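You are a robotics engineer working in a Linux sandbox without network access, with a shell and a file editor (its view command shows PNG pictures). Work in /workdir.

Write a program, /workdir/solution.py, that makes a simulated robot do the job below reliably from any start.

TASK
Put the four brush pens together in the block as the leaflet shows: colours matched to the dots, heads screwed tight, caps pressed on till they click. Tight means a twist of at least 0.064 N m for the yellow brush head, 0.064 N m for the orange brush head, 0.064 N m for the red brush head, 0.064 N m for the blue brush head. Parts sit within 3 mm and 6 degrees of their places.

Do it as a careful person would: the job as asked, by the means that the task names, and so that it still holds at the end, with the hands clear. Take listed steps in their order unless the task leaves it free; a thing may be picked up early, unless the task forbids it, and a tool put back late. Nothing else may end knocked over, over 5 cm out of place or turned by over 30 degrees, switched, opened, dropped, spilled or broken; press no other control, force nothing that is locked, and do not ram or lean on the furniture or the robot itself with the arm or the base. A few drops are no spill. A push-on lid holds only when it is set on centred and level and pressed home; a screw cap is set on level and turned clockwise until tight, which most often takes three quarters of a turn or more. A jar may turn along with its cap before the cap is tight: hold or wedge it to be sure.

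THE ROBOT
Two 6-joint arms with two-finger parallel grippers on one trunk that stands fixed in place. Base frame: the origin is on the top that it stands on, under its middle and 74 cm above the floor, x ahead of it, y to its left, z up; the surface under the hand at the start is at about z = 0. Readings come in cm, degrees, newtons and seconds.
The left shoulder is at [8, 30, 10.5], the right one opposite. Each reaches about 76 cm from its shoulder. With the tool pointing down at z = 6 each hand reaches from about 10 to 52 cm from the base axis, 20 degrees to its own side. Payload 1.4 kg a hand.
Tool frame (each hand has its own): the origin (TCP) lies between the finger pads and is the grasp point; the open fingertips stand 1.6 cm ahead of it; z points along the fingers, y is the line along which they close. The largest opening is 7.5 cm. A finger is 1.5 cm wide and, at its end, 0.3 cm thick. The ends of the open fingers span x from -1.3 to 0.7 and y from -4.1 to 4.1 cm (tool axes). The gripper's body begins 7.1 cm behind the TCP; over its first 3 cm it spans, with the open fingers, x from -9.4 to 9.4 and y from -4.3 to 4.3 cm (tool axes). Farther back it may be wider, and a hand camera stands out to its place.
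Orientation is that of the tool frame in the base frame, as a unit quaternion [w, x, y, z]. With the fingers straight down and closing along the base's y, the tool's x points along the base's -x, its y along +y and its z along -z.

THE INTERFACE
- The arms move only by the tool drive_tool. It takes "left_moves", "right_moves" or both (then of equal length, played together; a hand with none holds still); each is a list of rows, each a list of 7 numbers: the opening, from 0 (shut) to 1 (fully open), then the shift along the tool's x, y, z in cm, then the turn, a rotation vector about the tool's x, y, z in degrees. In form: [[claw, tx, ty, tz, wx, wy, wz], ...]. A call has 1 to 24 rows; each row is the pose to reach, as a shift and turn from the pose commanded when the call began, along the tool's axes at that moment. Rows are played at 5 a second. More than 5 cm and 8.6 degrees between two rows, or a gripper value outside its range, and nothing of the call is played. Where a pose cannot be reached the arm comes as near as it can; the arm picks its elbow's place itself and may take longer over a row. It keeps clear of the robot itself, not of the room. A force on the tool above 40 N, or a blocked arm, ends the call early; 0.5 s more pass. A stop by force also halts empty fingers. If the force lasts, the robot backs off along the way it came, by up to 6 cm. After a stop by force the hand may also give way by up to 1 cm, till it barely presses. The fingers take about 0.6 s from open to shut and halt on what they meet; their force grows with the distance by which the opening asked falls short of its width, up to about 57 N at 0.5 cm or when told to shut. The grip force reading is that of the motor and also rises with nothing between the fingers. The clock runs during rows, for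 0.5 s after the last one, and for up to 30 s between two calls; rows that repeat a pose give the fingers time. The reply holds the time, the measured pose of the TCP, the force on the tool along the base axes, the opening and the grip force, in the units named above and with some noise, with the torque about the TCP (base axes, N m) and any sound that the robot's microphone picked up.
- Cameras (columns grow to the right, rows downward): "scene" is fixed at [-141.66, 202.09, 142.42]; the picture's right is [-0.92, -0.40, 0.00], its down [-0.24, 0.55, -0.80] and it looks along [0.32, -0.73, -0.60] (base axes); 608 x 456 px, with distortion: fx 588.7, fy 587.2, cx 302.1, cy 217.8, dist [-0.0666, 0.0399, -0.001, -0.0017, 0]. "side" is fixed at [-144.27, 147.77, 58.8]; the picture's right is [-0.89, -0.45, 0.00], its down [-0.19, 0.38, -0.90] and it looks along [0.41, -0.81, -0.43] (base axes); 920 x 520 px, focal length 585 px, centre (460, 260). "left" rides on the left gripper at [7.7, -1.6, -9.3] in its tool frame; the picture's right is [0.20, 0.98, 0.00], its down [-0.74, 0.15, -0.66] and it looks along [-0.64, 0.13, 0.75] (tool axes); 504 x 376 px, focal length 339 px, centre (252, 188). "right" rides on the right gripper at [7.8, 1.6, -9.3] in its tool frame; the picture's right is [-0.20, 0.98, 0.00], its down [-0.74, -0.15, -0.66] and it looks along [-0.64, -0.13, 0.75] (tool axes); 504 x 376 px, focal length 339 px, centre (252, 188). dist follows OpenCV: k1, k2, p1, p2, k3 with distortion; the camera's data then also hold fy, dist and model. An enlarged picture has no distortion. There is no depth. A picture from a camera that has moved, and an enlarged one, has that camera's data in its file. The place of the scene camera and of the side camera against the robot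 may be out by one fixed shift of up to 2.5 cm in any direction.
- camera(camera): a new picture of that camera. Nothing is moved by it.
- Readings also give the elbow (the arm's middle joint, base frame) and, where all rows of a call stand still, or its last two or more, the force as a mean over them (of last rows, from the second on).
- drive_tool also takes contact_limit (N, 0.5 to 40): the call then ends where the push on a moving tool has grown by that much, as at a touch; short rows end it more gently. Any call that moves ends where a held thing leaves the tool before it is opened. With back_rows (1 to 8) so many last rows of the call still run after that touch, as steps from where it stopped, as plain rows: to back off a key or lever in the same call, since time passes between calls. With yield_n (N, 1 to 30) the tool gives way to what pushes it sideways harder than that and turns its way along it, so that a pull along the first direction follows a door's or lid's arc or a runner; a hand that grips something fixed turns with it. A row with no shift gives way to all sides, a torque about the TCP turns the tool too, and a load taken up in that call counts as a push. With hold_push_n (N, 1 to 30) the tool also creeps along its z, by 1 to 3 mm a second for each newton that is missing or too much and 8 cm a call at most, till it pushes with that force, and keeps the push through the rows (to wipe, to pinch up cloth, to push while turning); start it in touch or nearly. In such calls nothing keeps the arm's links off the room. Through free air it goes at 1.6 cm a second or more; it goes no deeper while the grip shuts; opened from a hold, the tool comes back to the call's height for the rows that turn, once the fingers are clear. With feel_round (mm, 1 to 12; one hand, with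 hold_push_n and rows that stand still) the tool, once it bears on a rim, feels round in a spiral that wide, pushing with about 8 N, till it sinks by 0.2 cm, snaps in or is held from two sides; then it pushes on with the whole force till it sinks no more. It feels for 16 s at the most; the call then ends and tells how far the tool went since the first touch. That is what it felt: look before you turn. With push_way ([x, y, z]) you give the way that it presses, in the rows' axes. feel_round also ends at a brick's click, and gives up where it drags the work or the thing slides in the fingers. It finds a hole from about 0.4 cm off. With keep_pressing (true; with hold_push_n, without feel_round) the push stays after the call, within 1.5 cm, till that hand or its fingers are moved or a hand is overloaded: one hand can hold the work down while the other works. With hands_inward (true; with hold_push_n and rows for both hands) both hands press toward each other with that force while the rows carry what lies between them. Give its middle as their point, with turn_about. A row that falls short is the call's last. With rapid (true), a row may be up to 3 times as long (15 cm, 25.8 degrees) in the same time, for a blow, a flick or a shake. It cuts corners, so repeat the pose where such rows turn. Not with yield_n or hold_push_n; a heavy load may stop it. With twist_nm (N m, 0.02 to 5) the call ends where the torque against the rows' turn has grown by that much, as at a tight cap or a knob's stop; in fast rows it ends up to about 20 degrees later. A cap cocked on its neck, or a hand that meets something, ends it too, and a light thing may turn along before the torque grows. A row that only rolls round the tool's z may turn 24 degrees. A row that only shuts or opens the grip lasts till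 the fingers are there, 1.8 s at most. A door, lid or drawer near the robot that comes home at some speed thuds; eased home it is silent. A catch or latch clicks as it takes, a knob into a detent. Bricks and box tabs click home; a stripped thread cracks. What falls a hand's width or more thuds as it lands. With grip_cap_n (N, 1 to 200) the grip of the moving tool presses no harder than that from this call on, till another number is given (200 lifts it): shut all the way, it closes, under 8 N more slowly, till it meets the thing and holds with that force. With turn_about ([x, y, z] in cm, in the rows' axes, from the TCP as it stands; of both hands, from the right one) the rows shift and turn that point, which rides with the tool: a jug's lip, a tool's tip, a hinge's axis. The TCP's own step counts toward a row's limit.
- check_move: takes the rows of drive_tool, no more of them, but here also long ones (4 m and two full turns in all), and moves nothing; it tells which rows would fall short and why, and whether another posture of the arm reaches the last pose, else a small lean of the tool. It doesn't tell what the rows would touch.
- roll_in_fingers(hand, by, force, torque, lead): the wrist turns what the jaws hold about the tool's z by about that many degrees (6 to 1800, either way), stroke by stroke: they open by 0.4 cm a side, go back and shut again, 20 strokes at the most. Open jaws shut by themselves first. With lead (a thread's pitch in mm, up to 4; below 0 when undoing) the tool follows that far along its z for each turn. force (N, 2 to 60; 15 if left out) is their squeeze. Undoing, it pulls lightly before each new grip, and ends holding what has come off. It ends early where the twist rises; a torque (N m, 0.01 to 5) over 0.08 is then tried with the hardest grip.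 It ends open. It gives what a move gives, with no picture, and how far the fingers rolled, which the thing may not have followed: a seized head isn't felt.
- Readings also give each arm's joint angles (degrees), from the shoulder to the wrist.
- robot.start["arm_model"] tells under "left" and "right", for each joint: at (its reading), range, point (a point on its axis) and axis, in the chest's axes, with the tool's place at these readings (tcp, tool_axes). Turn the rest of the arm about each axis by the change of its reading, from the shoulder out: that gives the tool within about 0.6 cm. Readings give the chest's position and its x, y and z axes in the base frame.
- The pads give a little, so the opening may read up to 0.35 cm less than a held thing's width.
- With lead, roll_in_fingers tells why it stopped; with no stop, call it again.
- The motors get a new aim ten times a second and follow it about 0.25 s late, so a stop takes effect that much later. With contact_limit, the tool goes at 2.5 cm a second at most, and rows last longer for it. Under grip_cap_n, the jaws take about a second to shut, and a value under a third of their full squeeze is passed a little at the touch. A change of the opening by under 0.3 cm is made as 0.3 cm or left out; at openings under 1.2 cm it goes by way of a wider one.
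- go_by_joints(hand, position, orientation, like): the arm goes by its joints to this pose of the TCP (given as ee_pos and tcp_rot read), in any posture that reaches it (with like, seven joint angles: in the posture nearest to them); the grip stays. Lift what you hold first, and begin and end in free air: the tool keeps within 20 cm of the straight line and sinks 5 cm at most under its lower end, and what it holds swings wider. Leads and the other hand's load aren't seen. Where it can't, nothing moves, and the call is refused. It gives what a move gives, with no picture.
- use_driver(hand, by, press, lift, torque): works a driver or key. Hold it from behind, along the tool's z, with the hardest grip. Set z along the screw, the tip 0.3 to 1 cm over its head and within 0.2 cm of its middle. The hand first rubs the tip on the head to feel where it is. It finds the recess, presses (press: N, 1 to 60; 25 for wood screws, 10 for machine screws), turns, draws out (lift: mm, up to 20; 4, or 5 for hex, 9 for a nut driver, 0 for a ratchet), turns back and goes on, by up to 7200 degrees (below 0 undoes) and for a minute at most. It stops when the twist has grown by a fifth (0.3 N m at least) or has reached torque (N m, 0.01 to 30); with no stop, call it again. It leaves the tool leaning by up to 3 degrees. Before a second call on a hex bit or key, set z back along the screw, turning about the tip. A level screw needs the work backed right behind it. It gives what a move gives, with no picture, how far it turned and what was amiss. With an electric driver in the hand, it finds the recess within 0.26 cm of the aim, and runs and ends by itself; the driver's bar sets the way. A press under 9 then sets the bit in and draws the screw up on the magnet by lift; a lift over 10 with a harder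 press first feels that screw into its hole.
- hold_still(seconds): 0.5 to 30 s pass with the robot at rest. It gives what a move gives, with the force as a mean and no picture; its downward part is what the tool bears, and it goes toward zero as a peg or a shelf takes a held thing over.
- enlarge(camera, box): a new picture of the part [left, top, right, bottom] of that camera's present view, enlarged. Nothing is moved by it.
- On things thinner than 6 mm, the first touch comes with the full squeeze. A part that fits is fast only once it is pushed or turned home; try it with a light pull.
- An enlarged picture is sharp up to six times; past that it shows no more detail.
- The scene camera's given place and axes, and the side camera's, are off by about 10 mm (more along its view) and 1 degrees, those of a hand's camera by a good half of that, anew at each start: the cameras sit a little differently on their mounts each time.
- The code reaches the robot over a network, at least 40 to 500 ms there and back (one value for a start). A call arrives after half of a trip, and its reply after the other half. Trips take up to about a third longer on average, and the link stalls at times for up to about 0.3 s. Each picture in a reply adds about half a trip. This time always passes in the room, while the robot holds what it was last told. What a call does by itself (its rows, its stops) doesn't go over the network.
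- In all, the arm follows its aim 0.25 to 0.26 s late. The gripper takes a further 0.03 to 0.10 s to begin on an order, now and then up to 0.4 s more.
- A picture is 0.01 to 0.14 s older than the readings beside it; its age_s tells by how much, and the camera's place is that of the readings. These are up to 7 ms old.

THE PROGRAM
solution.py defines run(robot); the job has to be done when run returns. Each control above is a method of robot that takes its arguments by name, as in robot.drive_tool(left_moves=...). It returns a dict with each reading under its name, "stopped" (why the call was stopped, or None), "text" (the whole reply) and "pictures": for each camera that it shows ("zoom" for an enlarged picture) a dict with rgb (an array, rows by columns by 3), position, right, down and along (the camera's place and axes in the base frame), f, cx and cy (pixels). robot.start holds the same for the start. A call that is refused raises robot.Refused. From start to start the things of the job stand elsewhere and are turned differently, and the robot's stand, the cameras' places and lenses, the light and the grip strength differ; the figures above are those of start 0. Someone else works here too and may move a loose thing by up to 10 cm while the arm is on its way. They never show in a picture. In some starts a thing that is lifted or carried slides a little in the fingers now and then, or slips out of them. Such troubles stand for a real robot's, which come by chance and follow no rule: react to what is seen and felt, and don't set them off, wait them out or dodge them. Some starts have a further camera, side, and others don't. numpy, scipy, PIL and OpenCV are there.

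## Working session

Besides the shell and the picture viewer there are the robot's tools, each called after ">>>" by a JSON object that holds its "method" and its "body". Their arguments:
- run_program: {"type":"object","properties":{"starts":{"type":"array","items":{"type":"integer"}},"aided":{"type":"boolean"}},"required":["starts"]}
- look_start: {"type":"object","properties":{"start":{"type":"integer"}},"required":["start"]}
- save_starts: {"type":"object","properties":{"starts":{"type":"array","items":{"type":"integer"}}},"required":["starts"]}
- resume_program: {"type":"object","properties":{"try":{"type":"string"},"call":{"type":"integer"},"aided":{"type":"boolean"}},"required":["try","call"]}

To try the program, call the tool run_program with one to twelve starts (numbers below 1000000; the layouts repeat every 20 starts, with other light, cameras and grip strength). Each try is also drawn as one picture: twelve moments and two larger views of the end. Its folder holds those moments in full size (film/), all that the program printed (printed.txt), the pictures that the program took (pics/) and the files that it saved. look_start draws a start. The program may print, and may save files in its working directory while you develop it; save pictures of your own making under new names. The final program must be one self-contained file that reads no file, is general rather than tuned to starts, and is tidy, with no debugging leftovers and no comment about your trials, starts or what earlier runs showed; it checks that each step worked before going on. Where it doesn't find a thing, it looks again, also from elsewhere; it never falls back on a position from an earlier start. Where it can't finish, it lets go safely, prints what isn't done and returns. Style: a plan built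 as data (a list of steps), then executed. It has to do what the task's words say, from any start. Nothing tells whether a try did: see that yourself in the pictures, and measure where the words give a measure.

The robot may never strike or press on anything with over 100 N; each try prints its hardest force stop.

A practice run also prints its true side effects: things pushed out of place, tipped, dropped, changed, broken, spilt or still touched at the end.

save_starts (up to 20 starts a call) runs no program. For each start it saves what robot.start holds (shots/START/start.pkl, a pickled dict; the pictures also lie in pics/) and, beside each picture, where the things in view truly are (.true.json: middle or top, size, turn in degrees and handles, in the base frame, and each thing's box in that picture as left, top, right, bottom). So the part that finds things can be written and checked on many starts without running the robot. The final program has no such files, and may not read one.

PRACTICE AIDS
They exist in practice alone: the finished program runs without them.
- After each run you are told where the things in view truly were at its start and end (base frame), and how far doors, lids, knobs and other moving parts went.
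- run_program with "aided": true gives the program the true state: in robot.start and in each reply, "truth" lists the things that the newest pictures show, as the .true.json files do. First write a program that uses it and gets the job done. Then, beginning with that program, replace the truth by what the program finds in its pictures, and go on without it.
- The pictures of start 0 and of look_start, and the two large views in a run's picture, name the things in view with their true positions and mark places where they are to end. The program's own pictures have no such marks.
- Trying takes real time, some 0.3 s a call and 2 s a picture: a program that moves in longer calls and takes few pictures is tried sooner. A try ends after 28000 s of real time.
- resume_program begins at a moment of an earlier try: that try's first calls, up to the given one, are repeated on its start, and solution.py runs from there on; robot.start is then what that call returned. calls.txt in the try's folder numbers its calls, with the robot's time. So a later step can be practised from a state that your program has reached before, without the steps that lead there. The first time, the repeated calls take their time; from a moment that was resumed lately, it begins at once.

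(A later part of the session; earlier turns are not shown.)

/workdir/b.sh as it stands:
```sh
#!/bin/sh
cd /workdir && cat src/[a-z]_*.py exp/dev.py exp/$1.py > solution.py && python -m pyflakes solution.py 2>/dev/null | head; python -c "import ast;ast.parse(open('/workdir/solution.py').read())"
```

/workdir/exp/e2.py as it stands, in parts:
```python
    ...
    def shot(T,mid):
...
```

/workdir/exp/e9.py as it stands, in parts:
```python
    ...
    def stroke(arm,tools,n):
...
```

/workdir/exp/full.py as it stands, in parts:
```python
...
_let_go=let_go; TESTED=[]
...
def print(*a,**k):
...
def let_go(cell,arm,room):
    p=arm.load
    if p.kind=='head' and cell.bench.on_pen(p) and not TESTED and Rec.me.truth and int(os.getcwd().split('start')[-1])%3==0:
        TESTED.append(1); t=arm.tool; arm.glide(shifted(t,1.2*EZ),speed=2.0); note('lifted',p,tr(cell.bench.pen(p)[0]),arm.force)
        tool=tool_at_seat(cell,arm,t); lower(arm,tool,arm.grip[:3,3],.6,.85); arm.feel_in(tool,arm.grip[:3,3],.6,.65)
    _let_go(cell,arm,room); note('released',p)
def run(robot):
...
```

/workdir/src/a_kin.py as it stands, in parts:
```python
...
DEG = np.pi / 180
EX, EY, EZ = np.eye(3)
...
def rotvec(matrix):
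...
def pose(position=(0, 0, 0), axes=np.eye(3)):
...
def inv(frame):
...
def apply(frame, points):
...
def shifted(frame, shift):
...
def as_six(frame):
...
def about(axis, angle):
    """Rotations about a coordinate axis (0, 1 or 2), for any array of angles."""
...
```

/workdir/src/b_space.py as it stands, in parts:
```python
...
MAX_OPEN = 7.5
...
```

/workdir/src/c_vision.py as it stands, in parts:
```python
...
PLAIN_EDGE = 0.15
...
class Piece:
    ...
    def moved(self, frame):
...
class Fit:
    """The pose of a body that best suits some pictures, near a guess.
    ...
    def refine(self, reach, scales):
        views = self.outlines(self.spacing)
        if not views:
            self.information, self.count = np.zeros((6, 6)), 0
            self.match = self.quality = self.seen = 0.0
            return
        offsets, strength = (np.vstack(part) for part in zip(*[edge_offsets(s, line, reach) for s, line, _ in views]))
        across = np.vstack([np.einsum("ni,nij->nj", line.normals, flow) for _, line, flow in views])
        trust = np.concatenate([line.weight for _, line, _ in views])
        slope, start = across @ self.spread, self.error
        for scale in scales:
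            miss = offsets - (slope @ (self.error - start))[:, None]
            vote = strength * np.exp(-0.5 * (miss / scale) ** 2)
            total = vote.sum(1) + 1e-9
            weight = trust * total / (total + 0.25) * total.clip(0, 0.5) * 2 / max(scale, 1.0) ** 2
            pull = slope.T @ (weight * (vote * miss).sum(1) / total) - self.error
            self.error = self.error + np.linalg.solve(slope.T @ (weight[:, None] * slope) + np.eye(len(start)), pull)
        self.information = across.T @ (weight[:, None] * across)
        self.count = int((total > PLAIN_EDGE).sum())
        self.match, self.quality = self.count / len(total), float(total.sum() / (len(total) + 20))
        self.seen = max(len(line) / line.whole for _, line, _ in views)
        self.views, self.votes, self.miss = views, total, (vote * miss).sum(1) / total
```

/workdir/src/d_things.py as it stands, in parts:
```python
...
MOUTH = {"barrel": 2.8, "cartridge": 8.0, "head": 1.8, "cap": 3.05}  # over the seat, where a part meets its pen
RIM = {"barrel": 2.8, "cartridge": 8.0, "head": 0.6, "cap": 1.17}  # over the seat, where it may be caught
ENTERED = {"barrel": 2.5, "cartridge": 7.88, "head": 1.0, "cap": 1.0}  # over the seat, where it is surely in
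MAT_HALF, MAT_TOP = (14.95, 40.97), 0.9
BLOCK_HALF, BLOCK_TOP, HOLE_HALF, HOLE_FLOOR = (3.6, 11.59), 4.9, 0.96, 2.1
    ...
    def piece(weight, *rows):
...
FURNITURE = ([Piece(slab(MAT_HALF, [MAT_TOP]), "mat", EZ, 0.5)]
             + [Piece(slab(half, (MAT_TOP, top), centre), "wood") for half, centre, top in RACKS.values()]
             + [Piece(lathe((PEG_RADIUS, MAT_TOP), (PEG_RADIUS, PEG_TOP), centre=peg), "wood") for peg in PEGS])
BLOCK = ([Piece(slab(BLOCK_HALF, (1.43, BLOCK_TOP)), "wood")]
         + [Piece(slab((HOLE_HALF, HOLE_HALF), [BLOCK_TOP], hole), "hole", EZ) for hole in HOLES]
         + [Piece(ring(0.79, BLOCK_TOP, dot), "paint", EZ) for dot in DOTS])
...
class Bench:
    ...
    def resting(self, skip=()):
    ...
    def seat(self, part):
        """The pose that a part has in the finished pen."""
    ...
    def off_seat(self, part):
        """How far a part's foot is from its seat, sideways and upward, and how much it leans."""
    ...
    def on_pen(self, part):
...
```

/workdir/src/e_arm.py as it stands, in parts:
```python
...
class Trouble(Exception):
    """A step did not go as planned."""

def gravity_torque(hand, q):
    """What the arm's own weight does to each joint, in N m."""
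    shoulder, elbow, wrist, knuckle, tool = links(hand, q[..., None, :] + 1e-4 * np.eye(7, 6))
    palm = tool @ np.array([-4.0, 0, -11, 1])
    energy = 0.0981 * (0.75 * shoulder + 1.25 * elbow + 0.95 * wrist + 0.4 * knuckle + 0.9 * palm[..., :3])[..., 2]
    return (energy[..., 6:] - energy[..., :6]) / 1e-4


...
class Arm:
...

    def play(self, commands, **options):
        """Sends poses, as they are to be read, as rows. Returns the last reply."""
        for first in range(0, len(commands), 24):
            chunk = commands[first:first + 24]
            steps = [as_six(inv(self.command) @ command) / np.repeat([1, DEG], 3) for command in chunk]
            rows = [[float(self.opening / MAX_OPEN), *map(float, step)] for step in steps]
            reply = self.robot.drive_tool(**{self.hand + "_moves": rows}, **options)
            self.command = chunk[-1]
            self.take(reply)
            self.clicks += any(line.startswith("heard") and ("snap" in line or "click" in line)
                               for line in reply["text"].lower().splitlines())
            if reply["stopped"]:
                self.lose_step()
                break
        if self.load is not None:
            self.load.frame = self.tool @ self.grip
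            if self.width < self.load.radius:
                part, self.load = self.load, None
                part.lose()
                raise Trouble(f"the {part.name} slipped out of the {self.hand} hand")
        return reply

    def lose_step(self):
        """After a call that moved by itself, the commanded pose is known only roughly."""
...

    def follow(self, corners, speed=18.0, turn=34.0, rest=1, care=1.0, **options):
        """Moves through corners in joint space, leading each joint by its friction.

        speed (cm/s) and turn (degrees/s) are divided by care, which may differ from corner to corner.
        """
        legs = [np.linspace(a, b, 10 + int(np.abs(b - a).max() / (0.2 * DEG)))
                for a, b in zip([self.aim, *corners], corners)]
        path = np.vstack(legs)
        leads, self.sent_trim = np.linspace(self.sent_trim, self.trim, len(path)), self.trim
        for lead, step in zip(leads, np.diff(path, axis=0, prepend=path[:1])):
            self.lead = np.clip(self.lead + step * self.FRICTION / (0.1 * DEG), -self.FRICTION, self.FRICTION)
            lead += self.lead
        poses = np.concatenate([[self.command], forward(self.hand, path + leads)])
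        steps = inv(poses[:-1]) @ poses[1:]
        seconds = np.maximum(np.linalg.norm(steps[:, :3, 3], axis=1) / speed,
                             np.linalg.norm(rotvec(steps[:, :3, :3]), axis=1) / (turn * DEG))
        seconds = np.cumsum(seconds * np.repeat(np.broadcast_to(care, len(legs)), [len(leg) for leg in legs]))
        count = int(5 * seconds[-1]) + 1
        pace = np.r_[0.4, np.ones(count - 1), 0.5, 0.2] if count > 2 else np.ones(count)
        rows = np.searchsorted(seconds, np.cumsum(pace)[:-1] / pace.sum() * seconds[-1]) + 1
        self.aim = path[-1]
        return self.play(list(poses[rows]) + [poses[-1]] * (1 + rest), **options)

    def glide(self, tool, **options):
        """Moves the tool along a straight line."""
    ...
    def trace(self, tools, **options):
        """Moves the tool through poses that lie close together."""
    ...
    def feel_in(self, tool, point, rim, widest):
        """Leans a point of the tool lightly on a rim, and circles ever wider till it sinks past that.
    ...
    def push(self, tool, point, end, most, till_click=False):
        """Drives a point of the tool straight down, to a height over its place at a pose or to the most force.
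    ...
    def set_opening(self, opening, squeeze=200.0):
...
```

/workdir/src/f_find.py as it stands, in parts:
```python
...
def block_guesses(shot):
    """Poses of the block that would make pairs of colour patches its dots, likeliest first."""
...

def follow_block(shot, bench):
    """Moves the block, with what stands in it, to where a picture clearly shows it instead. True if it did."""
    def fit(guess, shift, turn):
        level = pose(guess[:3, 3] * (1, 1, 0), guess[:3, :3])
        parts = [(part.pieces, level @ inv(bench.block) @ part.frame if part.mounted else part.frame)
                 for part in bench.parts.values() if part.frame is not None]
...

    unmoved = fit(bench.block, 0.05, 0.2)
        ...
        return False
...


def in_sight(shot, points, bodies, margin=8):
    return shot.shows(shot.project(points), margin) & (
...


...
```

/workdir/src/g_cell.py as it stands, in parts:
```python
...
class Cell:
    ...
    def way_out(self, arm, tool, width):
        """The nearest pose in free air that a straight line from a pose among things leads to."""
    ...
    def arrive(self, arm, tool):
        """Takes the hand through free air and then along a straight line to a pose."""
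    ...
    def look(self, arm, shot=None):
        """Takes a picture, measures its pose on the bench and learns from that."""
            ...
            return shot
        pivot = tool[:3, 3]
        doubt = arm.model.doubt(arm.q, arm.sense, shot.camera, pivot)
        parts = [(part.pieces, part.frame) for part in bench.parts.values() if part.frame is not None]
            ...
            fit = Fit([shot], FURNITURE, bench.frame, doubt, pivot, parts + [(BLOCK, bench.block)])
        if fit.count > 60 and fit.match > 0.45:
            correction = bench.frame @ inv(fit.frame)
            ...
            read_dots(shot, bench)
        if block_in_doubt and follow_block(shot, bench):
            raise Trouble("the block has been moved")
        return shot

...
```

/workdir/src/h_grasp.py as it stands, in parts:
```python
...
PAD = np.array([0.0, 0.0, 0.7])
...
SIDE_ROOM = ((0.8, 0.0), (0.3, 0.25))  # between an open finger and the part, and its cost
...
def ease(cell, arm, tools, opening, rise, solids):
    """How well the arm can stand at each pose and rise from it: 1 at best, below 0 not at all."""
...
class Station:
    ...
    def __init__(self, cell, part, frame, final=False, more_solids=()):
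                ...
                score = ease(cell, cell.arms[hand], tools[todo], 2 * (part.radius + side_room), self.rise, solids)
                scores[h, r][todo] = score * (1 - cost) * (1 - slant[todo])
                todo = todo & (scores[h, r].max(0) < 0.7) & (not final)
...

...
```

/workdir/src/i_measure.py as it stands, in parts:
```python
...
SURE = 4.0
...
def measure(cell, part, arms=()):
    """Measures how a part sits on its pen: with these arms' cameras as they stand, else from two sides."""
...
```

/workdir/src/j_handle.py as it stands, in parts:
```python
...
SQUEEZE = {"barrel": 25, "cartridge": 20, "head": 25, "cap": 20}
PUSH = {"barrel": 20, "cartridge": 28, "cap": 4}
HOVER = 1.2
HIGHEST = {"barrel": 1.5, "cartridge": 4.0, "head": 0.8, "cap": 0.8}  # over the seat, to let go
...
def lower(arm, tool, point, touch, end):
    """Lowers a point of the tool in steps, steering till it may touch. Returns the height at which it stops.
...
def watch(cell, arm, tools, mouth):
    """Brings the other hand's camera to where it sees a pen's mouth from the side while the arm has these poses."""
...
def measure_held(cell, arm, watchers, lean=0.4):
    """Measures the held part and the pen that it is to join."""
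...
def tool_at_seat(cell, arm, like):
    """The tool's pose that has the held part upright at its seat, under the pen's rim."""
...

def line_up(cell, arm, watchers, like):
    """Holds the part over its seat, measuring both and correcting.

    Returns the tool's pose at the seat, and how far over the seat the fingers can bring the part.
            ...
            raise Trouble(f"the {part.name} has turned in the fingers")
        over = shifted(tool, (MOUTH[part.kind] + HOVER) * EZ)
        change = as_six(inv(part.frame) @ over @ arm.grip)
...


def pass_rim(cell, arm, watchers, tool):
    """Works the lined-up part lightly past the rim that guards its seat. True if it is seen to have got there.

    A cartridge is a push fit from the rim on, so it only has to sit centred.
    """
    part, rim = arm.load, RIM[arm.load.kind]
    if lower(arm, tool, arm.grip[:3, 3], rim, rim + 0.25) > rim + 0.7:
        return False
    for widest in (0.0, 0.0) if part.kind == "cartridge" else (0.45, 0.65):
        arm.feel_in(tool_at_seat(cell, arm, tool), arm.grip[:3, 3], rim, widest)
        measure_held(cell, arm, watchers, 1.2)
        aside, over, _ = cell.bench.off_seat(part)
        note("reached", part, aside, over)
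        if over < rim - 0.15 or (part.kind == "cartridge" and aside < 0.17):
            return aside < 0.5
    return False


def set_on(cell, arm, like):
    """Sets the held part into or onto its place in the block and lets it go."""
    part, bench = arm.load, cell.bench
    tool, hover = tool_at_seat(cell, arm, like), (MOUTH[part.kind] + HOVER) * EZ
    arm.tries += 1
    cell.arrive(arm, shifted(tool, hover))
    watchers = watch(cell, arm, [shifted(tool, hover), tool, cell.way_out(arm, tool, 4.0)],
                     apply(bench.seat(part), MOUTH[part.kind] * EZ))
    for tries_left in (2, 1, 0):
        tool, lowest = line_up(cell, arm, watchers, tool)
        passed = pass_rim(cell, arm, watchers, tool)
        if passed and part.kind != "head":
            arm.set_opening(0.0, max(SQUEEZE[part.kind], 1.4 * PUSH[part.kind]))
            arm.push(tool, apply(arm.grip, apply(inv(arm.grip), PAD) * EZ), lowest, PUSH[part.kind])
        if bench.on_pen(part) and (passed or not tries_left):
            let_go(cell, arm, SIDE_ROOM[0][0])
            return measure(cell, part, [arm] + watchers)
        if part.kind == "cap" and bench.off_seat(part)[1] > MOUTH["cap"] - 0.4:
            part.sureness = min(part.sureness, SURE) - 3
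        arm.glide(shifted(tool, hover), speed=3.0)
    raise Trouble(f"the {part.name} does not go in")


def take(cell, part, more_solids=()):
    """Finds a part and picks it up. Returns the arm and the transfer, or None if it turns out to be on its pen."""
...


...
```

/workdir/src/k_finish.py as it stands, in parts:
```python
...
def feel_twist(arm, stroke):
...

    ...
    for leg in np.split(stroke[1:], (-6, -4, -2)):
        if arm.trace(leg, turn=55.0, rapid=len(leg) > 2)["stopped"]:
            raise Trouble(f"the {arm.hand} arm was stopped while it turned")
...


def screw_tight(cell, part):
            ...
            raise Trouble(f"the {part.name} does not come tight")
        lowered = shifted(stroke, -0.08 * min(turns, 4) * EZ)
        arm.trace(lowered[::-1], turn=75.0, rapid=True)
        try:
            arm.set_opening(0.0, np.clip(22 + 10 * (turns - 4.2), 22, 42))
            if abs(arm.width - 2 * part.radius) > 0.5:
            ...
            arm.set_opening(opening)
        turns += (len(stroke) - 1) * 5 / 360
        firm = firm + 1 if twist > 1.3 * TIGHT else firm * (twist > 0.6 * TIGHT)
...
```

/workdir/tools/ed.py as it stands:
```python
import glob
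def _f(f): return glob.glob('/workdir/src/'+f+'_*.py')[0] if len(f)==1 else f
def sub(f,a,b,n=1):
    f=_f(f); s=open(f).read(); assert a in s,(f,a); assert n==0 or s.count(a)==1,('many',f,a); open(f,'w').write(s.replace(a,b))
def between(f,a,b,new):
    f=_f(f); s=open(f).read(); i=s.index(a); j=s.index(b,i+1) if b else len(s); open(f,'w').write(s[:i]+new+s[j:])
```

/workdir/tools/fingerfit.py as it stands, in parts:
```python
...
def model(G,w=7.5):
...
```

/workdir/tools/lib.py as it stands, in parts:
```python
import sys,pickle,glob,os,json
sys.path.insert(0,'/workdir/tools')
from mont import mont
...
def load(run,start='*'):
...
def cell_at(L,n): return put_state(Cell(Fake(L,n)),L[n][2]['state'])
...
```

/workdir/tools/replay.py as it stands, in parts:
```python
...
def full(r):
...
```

```bash
cd /workdir && cat n.sh; for s in 22 29; do awk '/STEP .* barrel/{p=1} /STEP .* cartridge/{p=0} p' runs/017_start$s/notes.txt | grep -E " (STEP|lower|feel|reached|push|released|placed|press|TROUBLE) " | cut -c1-130 | head -70; done
```

```text
#!/bin/sh
# n.sh run start from to
grep -v 'joints allow\|found ' /workdir/runs/$(printf %03d $1)_start$2/notes.txt | awk -v a=${3:-0} -v b=${4:-99999} '{if($1~/^#/)n=substr($1,2)+0; if(n>=a&&n<=b)print}' | sed 's/ t[0-9]* c[0-9]*//; s/  */ /g; s/\[ /[/g' | cut -c1-200
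#59 t117 c26 STEP blue barrel None
#77 t151 c28 lower 3.58 [-0.2  -0.04 -0.1 ] [ 1.7 -3.   0.8] 0.90
#78 t152 c28 lower 3.31 [-0.11 -0.01 -0.05] [ 2.5 -1.8  0.6] 0.80
#79 t153 c28 lower 3.05 [ 0.02 -0.03  0.02] [ 1.8 -2.6  1.2] 0.60
#80 t155 c28 feel blue barrel 0.00 [-0.25  0.15  2.64] [ 0.24 -0.49  2.2 ] T[0.  0.  2.8] y-95 t1/1
#81 t157 c28 feel blue barrel 0.10 [-0.27  0.1   2.61] [-1.6  0.6  2.8] T[0.  0.  2.8] y-95 t1/1
#82 t159 c28 feel blue barrel 0.16 [-0.25  0.12  2.63] [ 1.  -2.3  5.8] T[0.  0.  2.8] y-95 t1/1
#83 t161 c28 feel blue barrel 0.22 [-0.32  0.26  2.62] [-0.4 -2.5  5.4] T[0.  0.  2.8] y-95 t2/2
#84 t163 c28 feel blue barrel 0.28 [-0.3   0.29  2.61] [-1.3 -0.7  6.4] T[0.  0.  2.8] y-95 t2/2
#85 t165 c28 feel blue barrel 0.34 [-0.35  0.29  2.61] [-0.2 -0.8  5.7] T[0.  0.  2.8] y-95 t2/2
#86 t167 c28 feel blue barrel 0.40 [-0.33  0.28  2.6 ] [-0.2 -2.6  6.2] T[0.  0.  2.8] y-95 t2/2
#89 t168 c29 reached blue barrel 0.30 2.77 T[0.  0.  2.8] y-95 t1/1
#90 t171 c29 feel blue barrel 0.00 [-0.23  0.16  2.74] [-1.5  2.5  1.5] T[0.  0.  2.8] y-95 t1/1
#91 t173 c29 feel blue barrel 0.10 [-0.25  0.12  2.73] [-1.8  1.   0.7] T[0.  0.  2.8] y-95 t1/1
#92 t175 c29 feel blue barrel 0.16 [-0.18  0.16  2.7 ] [-2.3  2.8  1.1] T[0.  0.  2.8] y-95 t1/1
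#93 t177 c29 feel blue barrel 0.22 [-0.21  0.18  2.72] [ 0.3 -1.2  7.7] T[0.  0.  2.8] y-95 t2/2
#94 t179 c29 feel blue barrel 0.28 [-0.19  0.17  2.72] [-1.  -1.3  7. ] T[0.  0.  2.8] y-95 t2/2
#95 t181 c29 feel blue barrel 0.34 [-0.24  0.19  2.72] [-1.1 -1.5  7.9] T[0.  0.  2.8] y-95 t2/2
#96 t183 c29 feel blue barrel 0.40 [-0.21  0.18  2.7 ] [-0.2 -2.3  7.9] T[0.  0.  2.8] y-95 t2/2
#97 t186 c29 feel blue barrel 0.46 [-0.14  0.19  2.69] [-1.1 -1.8  8.6] T[0.  0.  2.8] y-95 t2/2
#98 t188 c29 feel blue barrel 0.52 [-0.18  0.17  2.69] [-0.4 -1.6  8.7] T[0.  0.  2.8] y-95 t2/2
#99 t191 c29 feel blue barrel 0.58 [-0.16  0.2   2.66] [-1.8 -2.9  8.6] T[0.  0.  2.8] y-95 t3/3
#100 t194 c29 feel blue barrel 0.64 [-0.15  0.15  2.65] [-0.9 -2.4  8.2] T[0.  0.  2.7] y-95 t5/5
#103 t195 c30 reached blue barrel 0.36 2.75 T[0.  0.  2.8] y-95 t3/3
#108 t201 c31 lower 3.62 [ 0.1  -0.09 -0.1 ] [ 1.5 -3.  -0.2] 1.30
#109 t202 c31 lower 3.33 [-0.01  0.   -0.05] [ 1.1 -2.   0.7] -0.20
#110 t203 c31 lower 3.05 [-0.01  0.03  0.04] [ 1.5 -3.7 -0.3] 0.70
#111 t205 c31 feel blue barrel 0.00 [-0.04  0.05  2.65] [ 0.18 -1.02  0.  ] T[0.  0.  2.6] y-94 t0/0
#112 t207 c31 feel blue barrel 0.10 [-0.01  0.08  2.58] [ 0.8 -1.1  0.6] T[0.  0.  2.5] y-95 t1/1
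#115 t208 c31 reached blue barrel 0.05 2.13 T[0.  0.  2.1] y-95 t0/0
#117 t211 c31 push [-0.03  0.05  1.97] 0.33 -0.86 [ 1.5 -3.1  1.7] 1.73
#118 t212 c31 push [0.01 0.02 1.35] 0.62 -0.46 [ 2.1 -2.2  0.4] 1.73
#119 t213 c32 push [-0.04  0.04  0.97] 0.38 -1.25 [ 2.1 -3.2  1.2] 1.73
#120 t214 c32 push [-0.02  0.05  0.55] 0.42 -2.44 [ 1.2 -3.2  0.4] 1.73
#121 t215 c32 push [-0.02  0.06  0.17] 0.38 -3.24 [ 1.3 -2.7  0.5] 1.73
#122 t216 c32 push [0.05 0.08 0.13] 0.04 -1.41 [ 1.2 -2.   0.7] 1.73
#125 t220 c32 released blue barrel T[0. 0. 0.] y-94 t0/0
#127 t220 c32 placed blue barrel err[ 0.17  0.08 -0.09] tilt0 0.92 162 [ 0.21 -0.09  1.03]
#127 t220 c32 STEP red barrel None
#144 t247 c34 lower 3.72 [-0.15 -0.05  0.17] [ 0.7 -0.7  0.9] 0.90
#145 t248 c34 lower 3.39 [ 0.01 -0.06  0.18] [0.  0.1 0.4] 0.90
#146 t249 c34 lower 3.05 [-0.07 -0.   -0.16] [ 1.1 -1.1  0.3] 0.40
#147 t251 c34 feel red barrel 0.00 [-0.07  0.04  2.46] [-0.26  0.8  -0.55] T[0.  0.  2.4] y-94 t1/1
#150 t252 c35 reached red barrel 0.02 2.13 T[0. 0. 2.] y-94 t0/0
#152 t255 c35 push [0.06 0.   1.82] 0.27 -0.74 [ 0.5 -1.   0.7] 1.73
#153 t256 c35 push [0.06 0.01 1.22] 0.60 -1.34 [ 1.4 -1.5  0.3] 1.73
#154 t257 c35 push [0.06 0.03 0.85] 0.37 -2.14 [ 0.2 -1.3  0.7] 1.73
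#155 t258 c35 push [ 0.02 -0.03  0.43] 0.42 -3.53 [-1.   1.5 -0.7] 1.73
#156 t259 c35 push [-0.02 -0.05  0.16] 0.27 -3.19 [-0.2 -0.3  1. ] 1.73
#157 t260 c35 push [-0.06 -0.05  0.05] 0.11 -3.73 [-0.7 -0.3  3.2] 1.73
#160 t264 c35 released red barrel T[0. 0. 0.] y-94 t0/0
#162 t264 c35 placed red barrel err[ 0.01  0.02 -0.08] tilt0 0.84 157 [ 0.06 -0.08  0.61]
#162 t264 c35 STEP orange barrel None
#179 t289 c37 lower 3.62 [-0.18 -0.03 -0.12] [ 1.8 -1.   0. ] 0.70
#180 t290 c37 lower 3.33 [-0.07 -0.06  0.04] [-0.3 -1.2 -0.2] 0.00
#181 t291 c37 lower 3.05 [-0.05 -0.09 -0.  ] [ 0.9 -0.1  0.9] -0.20
#182 t292 c37 feel orange barrel 0.00 [-0.16  0.02  2.75] [-0.45 -1.04  8.16] T[0.  0.  2.8] y-95 t1/1
#183 t294 c37 feel orange barrel 0.10 [-0.23 -0.01  2.73] [-3.1  1.1  6.7] T[0.  0.  2.8] y-95 t1/1
#184 t296 c37 feel orange barrel 0.16 [-0.2  -0.01  2.77] [-2.   0.3  8.3] T[0.  0.  2.8] y-95 t2/2
#185 t297 c37 feel orange barrel 0.22 [-0.18 -0.    2.75] [-1.6 -1.1  8.7] T[0.  0.  2.8] y-95 t2/2
#186 t299 c37 feel orange barrel 0.28 [-0.15  0.    2.76] [-2.1 -1.8  8.4] T[0.  0.  2.8] y-95 t2/2
#187 t302 c37 feel orange barrel 0.34 [-0.14  0.03  2.75] [ 0.  -1.8  7.9] T[0.  0.  2.8] y-95 t2/2
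#188 t304 c37 feel orange barrel 0.40 [-0.13  0.08  2.7 ] [-1.  -0.7  8.7] T[0.  0.  2.8] y-95 t2/2
#191 t305 c37 reached orange barrel 0.24 2.70 T[0.  0.  2.8] y-95 t1/1
#192 t308 c37 feel orange barrel 0.00 [-0.12  0.15  2.7 ] [-0.39  0.75  1.39] T[0.  0.  2.8] y-95 t3/3
#193 t310 c37 feel orange barrel 0.10 [-0.13  0.17  2.66] [-1.6  1.7  3.5] T[0.  0.  2.8] y-95 t3/3
#194 t311 c37 feel orange barrel 0.16 [-0.11  0.18  2.68] [-0.6 -0.9  7. ] T[0.  0.  2.8] y-95 t3/3
#195 t313 c37 feel orange barrel 0.22 [-0.07  0.2   2.68] [ 0.6 -1.7  6.8] T[0.  0.  2.8] y-95 t3/3
#196 t315 c38 feel orange barrel 0.28 [-0.1   0.2   2.65] [-0.3 -1.4  6.7] T[0.  0.  2.8] y-95 t3/3
#197 t317 c38 feel orange barrel 0.34 [-0.1   0.26  2.67] [-0.7 -0.9  8.3] T[0.  0.  2.8] y-95 t4/4
#72 t140 c26 STEP blue barrel None
#90 t178 c28 lower 3.57 [ 0.04  0.09 -0.3 ] [ 1.7 -3.1  1.9] 1.10
#91 t179 c28 lower 3.31 [-0.04  0.07 -0.02] [ 2.  -2.8  1.1] 1.90
#92 t180 c28 lower 3.05 [-0.04 -0.02  0.05] [ 1.9 -3.4  1.6] 1.10
#93 t182 c28 feel blue barrel 0.00 [-0.2   0.2   2.83] [-2.09  2.63 -1.25] T[0.  0.  2.9] y177 t1/1
#94 t184 c28 feel blue barrel 0.10 [-0.23  0.39  2.71] [-1.4  0.9  0. ] T[0.  0.  2.8] y177 t1/1
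#95 t186 c28 feel blue barrel 0.16 [-0.2   0.52  2.71] [-2.4  2.5 -0.8] T[0.  0.  2.8] y177 t2/2
#96 t188 c28 feel blue barrel 0.22 [0.12 0.66 2.75] [-2.   3.6 -1.2] T[0.  0.  2.8] y177 t1/1
#97 t191 c28 feel blue barrel 0.28 [0.01 0.43 2.76] [ 2.4 -2.6  5.6] T[0.  0.  2.8] y177 t1/1
#98 t193 c28 feel blue barrel 0.34 [0.07 0.52 2.74] [ 0.5 -1.2  0.8] T[0.  0.  2.8] y177 t1/1
#99 t195 c28 feel blue barrel 0.40 [0.38 0.51 2.76] [-1.9  1.5 -1.5] T[0.  0.  2.8] y177 t1/1
#102 t197 c28 reached blue barrel 0.24 2.81 T[0.  0.  2.8] y177 t1/1
#103 t200 c28 feel blue barrel 0.00 [-0.37  0.6   2.75] [-2.54  2.05 -0.88] T[0.  0.  2.8] y177 t2/2
#104 t202 c28 feel blue barrel 0.10 [-0.25  0.53  2.79] [ 1.7 -2.2  5.5] T[0.  0.  2.8] y177 t1/1
#105 t204 c28 feel blue barrel 0.16 [-0.22  0.56  2.79] [ 1.  -1.8  5. ] T[0.  0.  2.8] y177 t1/1
#106 t206 c28 feel blue barrel 0.22 [-0.01  0.57  2.77] [-2.6  2.  -1.3] T[0.  0.  2.8] y177 t1/1
#107 t208 c28 feel blue barrel 0.28 [0.01 0.49 2.81] [ 1.  -1.8  4.7] T[0.  0.  2.8] y177 t1/1
#108 t210 c28 feel blue barrel 0.34 [0.33 0.64 2.79] [-2.5  2.7 -1.2] T[0.  0.  2.8] y177 t1/1
#109 t213 c28 feel blue barrel 0.40 [0.03 0.35 2.78] [ 1.4 -2.1  5.9] T[0.  0.  2.8] y177 t1/1
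#110 t216 c28 feel blue barrel 0.46 [0.27 0.38 2.83] [ 2.7 -2.1  4.7] T[0.  0.  2.8] y177 t1/1
#111 t218 c28 feel blue barrel 0.52 [0.28 0.32 2.81] [ 1.6 -1.   1.8] T[0.  0.  2.8] y177 t1/1
#112 t221 c28 feel blue barrel 0.58 [0.38 0.31 2.82] [ 1.1 -1.7  1.4] T[0.  0.  2.8] y177 t1/1
#113 t224 c28 feel blue barrel 0.64 [0.63 0.51 2.87] [-1.   1.1 -0.3] T[0.  0.  2.9] y177 t1/1
#116 t225 c29 reached blue barrel 0.22 2.74 T[0.  0.  2.7] y177 t0/0
#121 t232 c30 lower 3.78 [ 0.02  0.18 -0.01] [ 1.8 -3.1  0.4] 0.30
#122 t233 c30 lower 3.41 [ 0.02 -0.08  0.17] [ 2.5 -1.8  0.9] 0.40
#123 t234 c30 lower 3.05 [-0.03  0.02 -0.04] [ 2.4 -2.9  0.5] 0.90
#124 t236 c30 feel blue barrel 0.00 [-0.06  0.01  2.65] [ 0.39 -0.56 -0.37] T[0.  0.  2.5] y177 t0/0
#125 t238 c30 feel blue barrel 0.10 [0.03 0.1  2.45] [ 3.3 -4.   2.1] T[0.  0.  2.2] y177 t1/1
#128 t239 c31 reached blue barrel 0.05 2.29 T[0.  0.  2.1] y177 t0/0
#130 t243 c31 push [ 0.03 -0.02  2.36] -0.04 3.34 [0.  0.8 0.3] 1.73
#131 t244 c31 push [0.02 0.05 2.23] 0.13 3.12 [-1.4  1.4 -0.9] 1.73
#132 t245 c31 push [-0.02  0.03  2.15] 0.08 4.47 [ 1.1 -1.6  1.9] 1.73
#133 t246 c31 push [0.01 0.04 1.79] 0.36 2.94 [ 1.8 -2.3  0.7] 1.73
#134 t247 c31 push [-0.   -0.02  0.89] 0.90 1.58 [ 3.7 -2.6  0.1] 1.73
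#135 t248 c31 push [-0.04 -0.03  0.5 ] 0.38 0.94 [ 3.  -2.7  1.4] 1.73
#136 t249 c31 push [-0.01 -0.03  0.2 ] 0.30 0.93 [ 3.4 -2.1  1.3] 1.73
#137 t250 c31 push [-0.02 -0.02  0.17] 0.03 2.99 [ 3.1 -1.9  2.4] 1.73
#138 t251 c31 push [-0.02 -0.02  0.14] 0.03 4.81 [0.3 0.1 1.6] 1.73
#141 t256 c31 released blue barrel T[0. 0. 0.] y177 t0/0
#143 t256 c31 placed blue barrel err[ 0.01 -0.03 -0.02] tilt0 0.98 177 [ 0.07 -0.02  0.28]
#143 t256 c31 STEP red barrel None
#160 t285 c33 lower 3.60 [ 0.1   0.11 -0.  ] [ 2.  -1.3  1. ] -0.80
#161 t286 c33 lower 3.32 [-0.04  0.09 -0.09] [ 1.7 -2.9  0.9] 1.00
#162 t287 c33 lower 3.05 [-0.01  0.02 -0.04] [ 2.  -1.7  1.3] 0.90
#163 t289 c33 feel red barrel 0.00 [-0.22  0.2   2.75] [ 2.02 -1.65  4.63] T[0.  0.  2.8] y177 t1/1
#164 t291 c33 feel red barrel 0.10 [-0.26  0.38  2.71] [ 0.7 -0.6  2.1] T[0.  0.  2.8] y177 t1/1
#165 t293 c33 feel red barrel 0.16 [-0.24  0.44  2.72] [-1.8  0.4  0.1] T[0.  0.  2.8] y177 t1/1
#166 t295 c33 feel red barrel 0.22 [-0.27  0.4   2.72] [ 1.3 -1.6  5.1] T[0.  0.  2.8] y177 t1/1
#167 t297 c33 feel red barrel 0.28 [-0.25  0.33  2.71] [-1.9  0.2  0.6] T[0.  0.  2.8] y177 t1/1
#168 t300 c33 feel red barrel 0.34 [-0.18  0.45  2.7 ] [-2.1  0.7  1.4] T[0.  0.  2.8] y177 t1/1
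#169 t302 c33 feel red barrel 0.40 [-0.18  0.4   2.7 ] [-1.8  1.6  2.2] T[0.  0.  2.8] y177 t1/1
#172 t303 c34 reached red barrel 0.18 2.76 T[0.  0.  2.8] y177 t0/0
#173 t306 c34 feel red barrel 0.00 [-0.26  0.22  2.73] [-1.6  0.8 -0.7] T[0.  0.  2.8] y177 t1/1
#174 t308 c34 feel red barrel 0.10 [-0.21  0.25  2.73] [-2.7  1.7 -0.1] T[0.  0.  2.8] y177 t1/1
#175 t310 c34 feel red barrel 0.16 [-0.2   0.35  2.74] [-1.4  0.5  1.1] T[0.  0.  2.8] y177 t1/1
#176 t312 c34 feel red barrel 0.22 [-0.17  0.42  2.73] [-1.2  0.6  1.5] T[0.  0.  2.8] y177 t1/1
#177 t314 c34 feel red barrel 0.28 [-0.13  0.4   2.71] [-1.1  0.7  1.6] T[0.  0.  2.8] y177 t1/1
#178 t316 c34 feel red barrel 0.34 [-0.13  0.39  2.76] [ 0.6 -1.2  6.5] T[0.  0.  2.8] y177 t1/1
#179 t319 c34 feel red barrel 0.40 [-0.13  0.38  2.75] [ 2.  -2.4  6.7] T[0.  0.  2.8] y177 t2/2
#180 t321 c34 feel red barrel 0.46 [-0.05  0.44  2.74] [-2.2  0.4  1. ] T[0.  0.  2.8] y177 t2/2
#181 t324 c34 feel red barrel 0.52 [-0.18  0.36  2.75] [ 1.7 -2.1  6.8] T[0.  0.  2.8] y177 t2/2
#182 t327 c34 feel red barrel 0.58 [-0.06  0.36  2.73] [-0.4  0.   2.3] T[0.  0.  2.8] y177 t2/2
#183 t330 c34 feel red barrel 0.64 [0.02 0.45 2.76] [ 2.7 -0.5  4.9] T[0.  0.  2.8] y177 t2/2
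#186 t331 c35 reached red barrel 0.18 2.84 T[0.  0.  2.8] y177 t0/0
#191 t337 c35 lower 3.78 [-0.05  0.04  0.17] [0.3 0.3 0.5] 0.50
#192 t338 c35 lower 3.42 [0.01 0.12 0.15] [-0.4 -1.1  1.1] 0.50
#193 t340 c35 lower 3.05 [ 0.1  -0.13  0.18] [ 0.1 -0.4  0.6] 1.10
#194 t342 c35 feel red barrel 0.00 [-0.13  0.09  2.77] [-0.83  1.08  4.58] T[0.  0.  2.8] y177 t1/1
#195 t344 c35 feel red barrel 0.10 [-0.09  0.16  2.77] [ 0.4 -0.1  6.7] T[0.  0.  2.8] y177 t1/1
```

```bash
cd /workdir && cp -r src /tmp/src17 && cat > /tmp/p.py <<'EOF'
import sys; sys.path.insert(0,'/workdir/tools')
from ed import *
# 1 rows
between('e','    def play(self','            self.command = chunk[-1]','''    def play(self, commands, **options):
        """Sends poses, as they are to be read, as rows. Returns the last reply."""
        for first in range(0, len(commands), 24):
            chunk = commands[first:first + 24]
            steps = np.array([as_six(inv(self.command) @ command) for command in chunk]) / np.repeat([1, DEG], 3)
            rows = [[float(self.opening / MAX_OPEN), *map(float, step)] for step in steps]
            shift, turn = strides(np.array([self.command, *chunk]))
            rapid = {"rapid": True} if shift.max() > 4.8 or turn.max() > 8.2 * DEG else {}
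            try:
                reply = self.robot.drive_tool(**{self.hand + "_moves": rows}, **rapid, **options)
            except self.robot.Refused:
                self.lose_step()
                raise
''')
sub('e','''        steps = inv(poses[:-1]) @ poses[1:]
        seconds = np.maximum(np.linalg.norm(steps[:, :3, 3], axis=1) / speed,
                             np.linalg.norm(rotvec(steps[:, :3, :3]), axis=1) / (turn * DEG))
''','''        seconds = (strides(poses) / [[speed], [turn * DEG]]).max(0)
''')
sub('e','''def gravity_torque(hand, q):''','''def strides(poses):
    """How far each pose is shifted, and how far it is turned, from the one before."""
    steps = inv(poses[:-1]) @ poses[1:]
    return np.linalg.norm([steps[:, :3, 3], rotvec(steps[:, :3, :3])], axis=2)


def gravity_torque(hand, q):''')
sub('e','def follow(self, corners, speed=18.0, turn=34.0, rest=1, care=1.0, **options):','def follow(self, corners, speed=18.0, turn=34.0, rest=1, care=1.0):')
sub('e','[poses[-1]] * (1 + rest), **options)','[poses[-1]] * (1 + rest))')
sub('k','arm.trace(leg, turn=55.0, rapid=len(leg) > 2)','arm.trace(leg, turn=55.0 if len(leg) > 2 else 40.0)')
# 6 screwing
sub('k','''        lowered = shifted(stroke, -0.08 * min(turns, 4) * EZ)
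        arm.trace(lowered[::-1], turn=75.0, rapid=True)
''','''        lowered = shifted(stroke[-9:] if firm else stroke, -0.08 * min(turns, 4) * EZ)
        arm.trace(lowered[::-1], turn=75.0)
''')
sub('k','np.clip(22 + 10 * (turns - 4.2), 22, 42)','np.clip(20 + 10 * (turns - 4.0), 20, 42)')
sub('k','turns += (len(stroke) - 1) * 5 / 360','turns += (len(lowered) - 1) * 5 / 360')
# 2,3 rims
sub('d','ENTERED = {"barrel": 2.5, "cartridge": 7.88, "head": 1.0, "cap": 1.0}','ENTERED = {"barrel": 2.0, "cartridge": 7.5, "head": 1.0, "cap": 1.0}')
sub('j','PUSH = {"barrel": 20, "cartridge": 28, "cap": 4}\n','''PUSH = {"barrel": 10, "cartridge": 18, "cap": 4}
PAST_RIM = {"barrel": 2.45, "cartridge": 7.86, "head": 0.5, "cap": 1.0}  # over the seat
''')
sub('j','''def line_up(cell, arm, watchers, like):
    """Holds the part over its seat, measuring both and correcting.
''','''def line_up(cell, arm, watchers, like, hover):
    """Holds the part at a height over its seat, measuring both and correcting.
''')
sub('j','over = shifted(tool, (MOUTH[part.kind] + HOVER) * EZ)','over = shifted(tool, hover * EZ)')
between('j','def pass_rim(','def take(','''def pass_rim(cell, arm, watchers, tool):
    """Works the lined-up part lightly past the rim that guards its seat. True if it is seen to have got there.

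    Heads and caps slide on the rim, so they can feel their way; barrels and cartridges would only tip.
    A cartridge is a push fit from the rim on, so it only has to sit centred.
    """
    part, rim, slides = arm.load, RIM[arm.load.kind], arm.load.kind in ("head", "cap")
    if lower(arm, tool, arm.grip[:3, 3], rim, rim + 0.05 if slides else rim - 0.8) > rim + 0.7:
        return False
    for widest in (0.45, 0.65)[:1 + slides]:
        if slides:
            arm.feel_in(tool, arm.grip[:3, 3], rim, widest)
        measure_held(cell, arm, watchers, 1.2)
        aside, over, _ = cell.bench.off_seat(part)
        note("reached", part, aside, over)
        if over < PAST_RIM[part.kind] or (part.kind == "cartridge" and aside < 0.17):
            return aside < 0.5
        tool = tool_at_seat(cell, arm, tool)
    return False


def set_on(cell, arm, like):
    """Sets the held part into or onto its place in the block and lets it go."""
    part, bench = arm.load, cell.bench
    tool, hover = tool_at_seat(cell, arm, like), MOUTH[part.kind] + HOVER
    arm.tries += 1
    cell.arrive(arm, shifted(tool, hover * EZ))
    watchers = watch(cell, arm, [shifted(tool, hover * EZ), tool, cell.way_out(arm, tool, 4.0)],
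                     apply(bench.seat(part), MOUTH[part.kind] * EZ))
    for count, scatter in enumerate((0.0, 0.0, 0.15, 0.15, 0.15)):
        tool, lowest = line_up(cell, arm, watchers, tool, hover)
        scatter = scatter * about(2, 2.1 * count + arm.tries) @ EX
        passed = pass_rim(cell, arm, watchers, shifted(tool, scatter))
        if passed and part.kind in PUSH:
            line, held_at = shifted(tool_at_seat(cell, arm, tool), scatter), apply(inv(arm.grip), PAD) * EZ
            arm.set_opening(0.0, max(SQUEEZE[part.kind], 2.2 * PUSH[part.kind]))
            if arm.push(line, apply(arm.grip, held_at), lowest, PUSH[part.kind]) > lowest + 0.5:
                measure_held(cell, arm, watchers, 1.2)
        if bench.on_pen(part) and (passed or count > 1):
            let_go(cell, arm, SIDE_ROOM[0][0])
            return measure(cell, part, [arm] + watchers)
        hover = min(bench.off_seat(part)[1], MOUTH[part.kind]) + HOVER
        if part.kind == "cap" and hover > MOUTH["cap"] + HOVER - 0.4:
            part.sureness = min(part.sureness, SURE) - 3
        arm.glide(shifted(tool, hover * EZ), speed=3.0)
    raise Trouble(f"the {part.name} does not go in")


''')
# 5 closed fingers
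sub('h','''                scores[h, r][todo] = score * (1 - cost)''','''                if final:
                    shut = ease(cell, cell.arms[hand], tools[todo], 2 * part.radius, 0.0, solids)
                    score = np.minimum(score, 2.5 * shut)
                scores[h, r][todo] = score * (1 - cost)''')
# 7 look
sub('c','''            self.match = self.quality = self.seen = 0.0''','''            self.support = self.match = self.quality = self.seen = 0.0''')
sub('c','''        self.count = int((total > PLAIN_EDGE).sum())
        self.match, self.quality = self.count / len(total), float(total.sum() / (len(total) + 20))''','''        self.count, self.support = int((total > PLAIN_EDGE).sum()), float(total.sum())
        self.match, self.quality = self.count / len(total), self.support / (len(total) + 20)''')
between('f','def follow_block(','def in_sight(','''def fit_bench(shot, bench, doubt, pivot, with_block=True):
    """Where the bench seems to be in a picture whose pose is in some doubt."""
    others = [(part.pieces, part.frame) for part in bench.parts.values() if part.frame is not None]
    if not with_block:
        return Fit([shot], FURNITURE, bench.frame, doubt, pivot, others + [(BLOCK, bench.block)])
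    block = [piece.moved(inv(bench.frame) @ bench.block) for piece in BLOCK]
    return Fit([shot], FURNITURE + block, bench.frame, doubt, pivot, others)


def follow_block(shot, bench, unmoved):
    """Moves the block, with what stands in it, if a picture suits that far better than the bench unmoved."""
    def fit(guess):
        level = seeming @ pose(guess[:3, 3] * (1, 1, 0), guess[:3, :3])
        parts = [(part.pieces, (level @ inv(bench.block) if part.mounted else seeming) @ part.frame)
                 for part in bench.parts.values() if part.frame is not None]
        return Fit([shot], BLOCK, level, np.diag((0.6, 0.6, 0, 0, 0, 4 * DEG))[:, (0, 1, 5)],
                   others=parts + [(FURNITURE, seeming @ bench.frame)])

    rest = fit_bench(shot, bench, unmoved.spread, unmoved.pivot, with_block=False)
    seeming = rest.frame @ inv(bench.frame)
    best = max(map(fit, [bench.block] + block_guesses(shot)), key=lambda each: each.support)
    block = inv(seeming) @ best.frame
    note("block?", rest.match, rest.count, best.match, best.count, (rest.support + best.support) / (unmoved.support + 1), as_six(inv(bench.block) @ block))
    if best.match > 0.83 and best.count > 120 and rest.support + best.support > 1.25 * unmoved.support:
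        for part in (part for part in bench.resting() if part.mounted):
            part.frame = block @ inv(bench.block) @ part.frame
        bench.block = block


''')
between('g','''        pivot = tool[:3, 3]
''','        if fit.count > 60 and fit.match > 0.45:','''        pivot, block = tool[:3, 3], bench.block
        doubt = arm.model.doubt(arm.q, arm.sense, shot.camera, pivot)
        fit = fit_bench(shot, bench, doubt, pivot)
        if fit.match < 0.78 and arm.model.fingers is not None:
            wider = fit_bench(shot, bench, 3 * doubt, pivot)
            note("poor look", arm.hand, fit.match, fit.count, wider.match, wider.count)
            if wider.match > 0.85 and wider.support > 1.15 * fit.support:
                fit = wider
            else:
                follow_block(shot, bench, fit)
                fit = fit if bench.block is block else fit_bench(shot, bench, doubt, pivot)
''')
sub('g','''        if block_in_doubt and follow_block(shot, bench):
''','''        if np.abs(as_six(inv(block) @ bench.block) * np.repeat([1, BLOCK_HALF[1]], 3)).max() > 0.7:
''')
s=open('/workdir/exp/full.py').read()
i=s.index('    if p.kind==\'head\' and cell'); j=s.index('    _let_go(cell,arm,room); note')
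open('/workdir/exp/full.py','w').write(s[:i]+s[j:])
EOF
python /tmp/p.py && ./b.sh full && cat > tools/looktest.py <<'EOF'
exec(open('/workdir/tools/lib.py').read())
import re
for a in sys.argv[1:]:
    r,s=a.split(':'); L=load(r,s); k=0
    for l in open(glob.glob(f'/workdir/runs/{int(r):03d}_start{s}')[0]+'/notes.txt'):
        m=re.match(r'#(\d+) .*poor look (\w+) (\S+) (\d+)',l)
        if not m or int(m[4])<60: continue
        k+=1
        if k>14: break
        n=int(m[1]); c=cell_at(L,n); arm=c.arms[m[2]]; b=c.bench.block; OUT=[]
        def note(*a): OUT.extend('%.2f'%x if isinstance(x,float) else str(x) for x in a[1:])
        try: c.look(arm)
        except Trouble as t: OUT.append('TROUBLE')
        print(s,n,*OUT,'MOVED' if c.bench.block is not b else '')
EOF
python tools/looktest.py 17:39 17:23 17:28 17:22 17:29 17:32
```

```text
39 610 left 0.41 83 0.76 159 0.80 88 0.82 80 2.24 [ 0.21 -0.07 -0.   -0.   -0.   -0.  ] 
39 1050 left 0.65 170 0.68 179 0.65 170 0.00 0 0.99 [ 0.  0. -0.  0.  0.  0.] 
23 185 left 0.74 204 0.73 200 0.92 130 0.94 84 1.01 [-0.07 -0.02 -0.   -0.   -0.    0.  ] 
23 871 left 0.72 247 0.80 268 0.95 141 0.99 207 1.50 [ 0.23  0.04  0.   -0.    0.   -0.03] MOVED
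23 881 right 0.68 230 0.77 259 0.99 130 0.87 202 1.47 [ 0.26  0.1   0.   -0.    0.   -0.03] MOVED
23 895 left 0.75 147 0.81 164 0.90 111 0.92 77 1.40 [ 0.28  0.09 -0.    0.   -0.   -0.03] 
23 911 left 0.74 137 0.83 164 0.91 115 0.94 65 1.36 [ 0.28  0.12 -0.    0.   -0.   -0.03] 
23 921 right 0.74 267 0.71 254 0.95 250 0.91 99 1.27 [ 0.24  0.02 -0.   -0.    0.   -0.03] 
23 1007 left 0.74 117 0.79 121 0.85 96 0.88 42 1.16 [ 0.26  0.02  0.    0.   -0.   -0.03] 
23 1124 left 0.71 178 0.89 222 
23 1187 left 0.70 177 0.78 194 0.96 110 0.99 141 1.49 [ 0.25  0.03  0.   -0.   -0.   -0.03] MOVED
23 1194 right 0.69 150 0.80 172 0.97 90 0.92 120 1.66 [ 0.16 -0.    0.    0.    0.   -0.03] 
23 1198 right 0.51 150 0.72 205 0.98 90 0.99 192 2.10 [ 0.27 -0.02 -0.   -0.    0.   -0.03] MOVED
23 1253 left 0.73 236 0.80 254 0.88 70 0.96 235 1.61 [ 0.24  0.06  0.    0.   -0.   -0.03] MOVED
28 150 left 0.68 222 0.68 222 0.83 129 0.55 92 1.01 [-0.06 -0.02 -0.   -0.   -0.    0.  ] 
28 171 left 0.63 181 0.64 182 0.84 131 0.38 50 1.02 [-0.06 -0.03 -0.   -0.    0.    0.  ] 
28 186 left 0.52 137 0.52 137 0.63 116 0.04 3 0.87 [-0.83 -0.09 -0.   -0.   -0.    0.08] 
28 216 left 0.50 132 0.50 133 0.62 114 0.02 1 0.84 [-1.07 -0.12 -0.   -0.   -0.    0.09] 
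28 224 left 0.64 170 0.64 170 0.73 109 0.51 58 1.02 [-0.05 -0.02 -0.   -0.   -0.    0.  ] 
28 239 left 0.44 113 0.46 115 0.61 112 0.13 7 0.95 [-0.65 -0.09 -0.   -0.   -0.    0.08] 
28 597 left 0.73 238 0.73 239 0.81 170 0.60 76 1.04 [-0.    0.03  0.    0.    0.   -0.  ] 
28 630 left 0.73 245 0.73 245 0.81 169 0.59 77 1.01 [-0.03  0.06  0.   -0.    0.   -0.  ] 
28 779 left 0.59 209 0.59 208 0.94 193 0.43 37 1.02 [ 27.14 -11.21   0.     0.    -0.     0.01] 
28 797 left 0.72 257 0.71 256 0.96 160 0.51 96 1.00 [ 0.04 -0.01  0.    0.    0.   -0.  ] 
28 1062 left 0.75 226 0.75 225 0.79 197 0.53 28 0.99 [ 0.02 -0.01  0.   -0.    0.    0.  ] 
22 326 left 0.72 162 0.72 163 0.53 69 0.90 95 1.01 [-0.02  0.01 -0.   -0.   -0.    0.  ] 
22 340 left 0.74 168 0.73 169 0.61 79 0.84 90 1.00 [ 0.01  0.01  0.   -0.   -0.    0.  ] 
22 343 left 0.66 170 0.66 170 0.50 89 0.99 75 0.97 [-0.02  0.03 -0.    0.    0.    0.  ] 
22 351 left 0.70 161 0.71 161 0.57 75 0.85 85 0.99 [ 0.02  0.02  0.   -0.   -0.    0.  ] 
22 369 left 0.70 192 0.70 191 0.56 100 1.00 94 1.00 [-0.02  0.03 -0.   -0.   -0.    0.  ] 
22 372 left 0.71 194 0.71 195 0.57 102 0.98 91 0.98 [-0.02  0.03  0.    0.    0.    0.  ] 
22 386 left 0.72 178 0.74 181 0.62 88 0.97 109 0.99 [-0.17  0.01  0.   -0.    0.   -0.01] 
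22 391 left 0.73 202 0.78 214 0.72 104 0.98 128 1.04 [-0.17  0.02  0.   -0.    0.   -0.01] 
22 638 left 0.75 213 0.75 214 0.61 40 0.84 187 1.01 [-0.06  0.09 -0.   -0.    0.    0.  ] 
32 1349 left 0.73 92 0.73 91 0.74 86 1.00 6 0.97 [-0.02  0.03 -0.    0.   -0.   -0.  ] 
```

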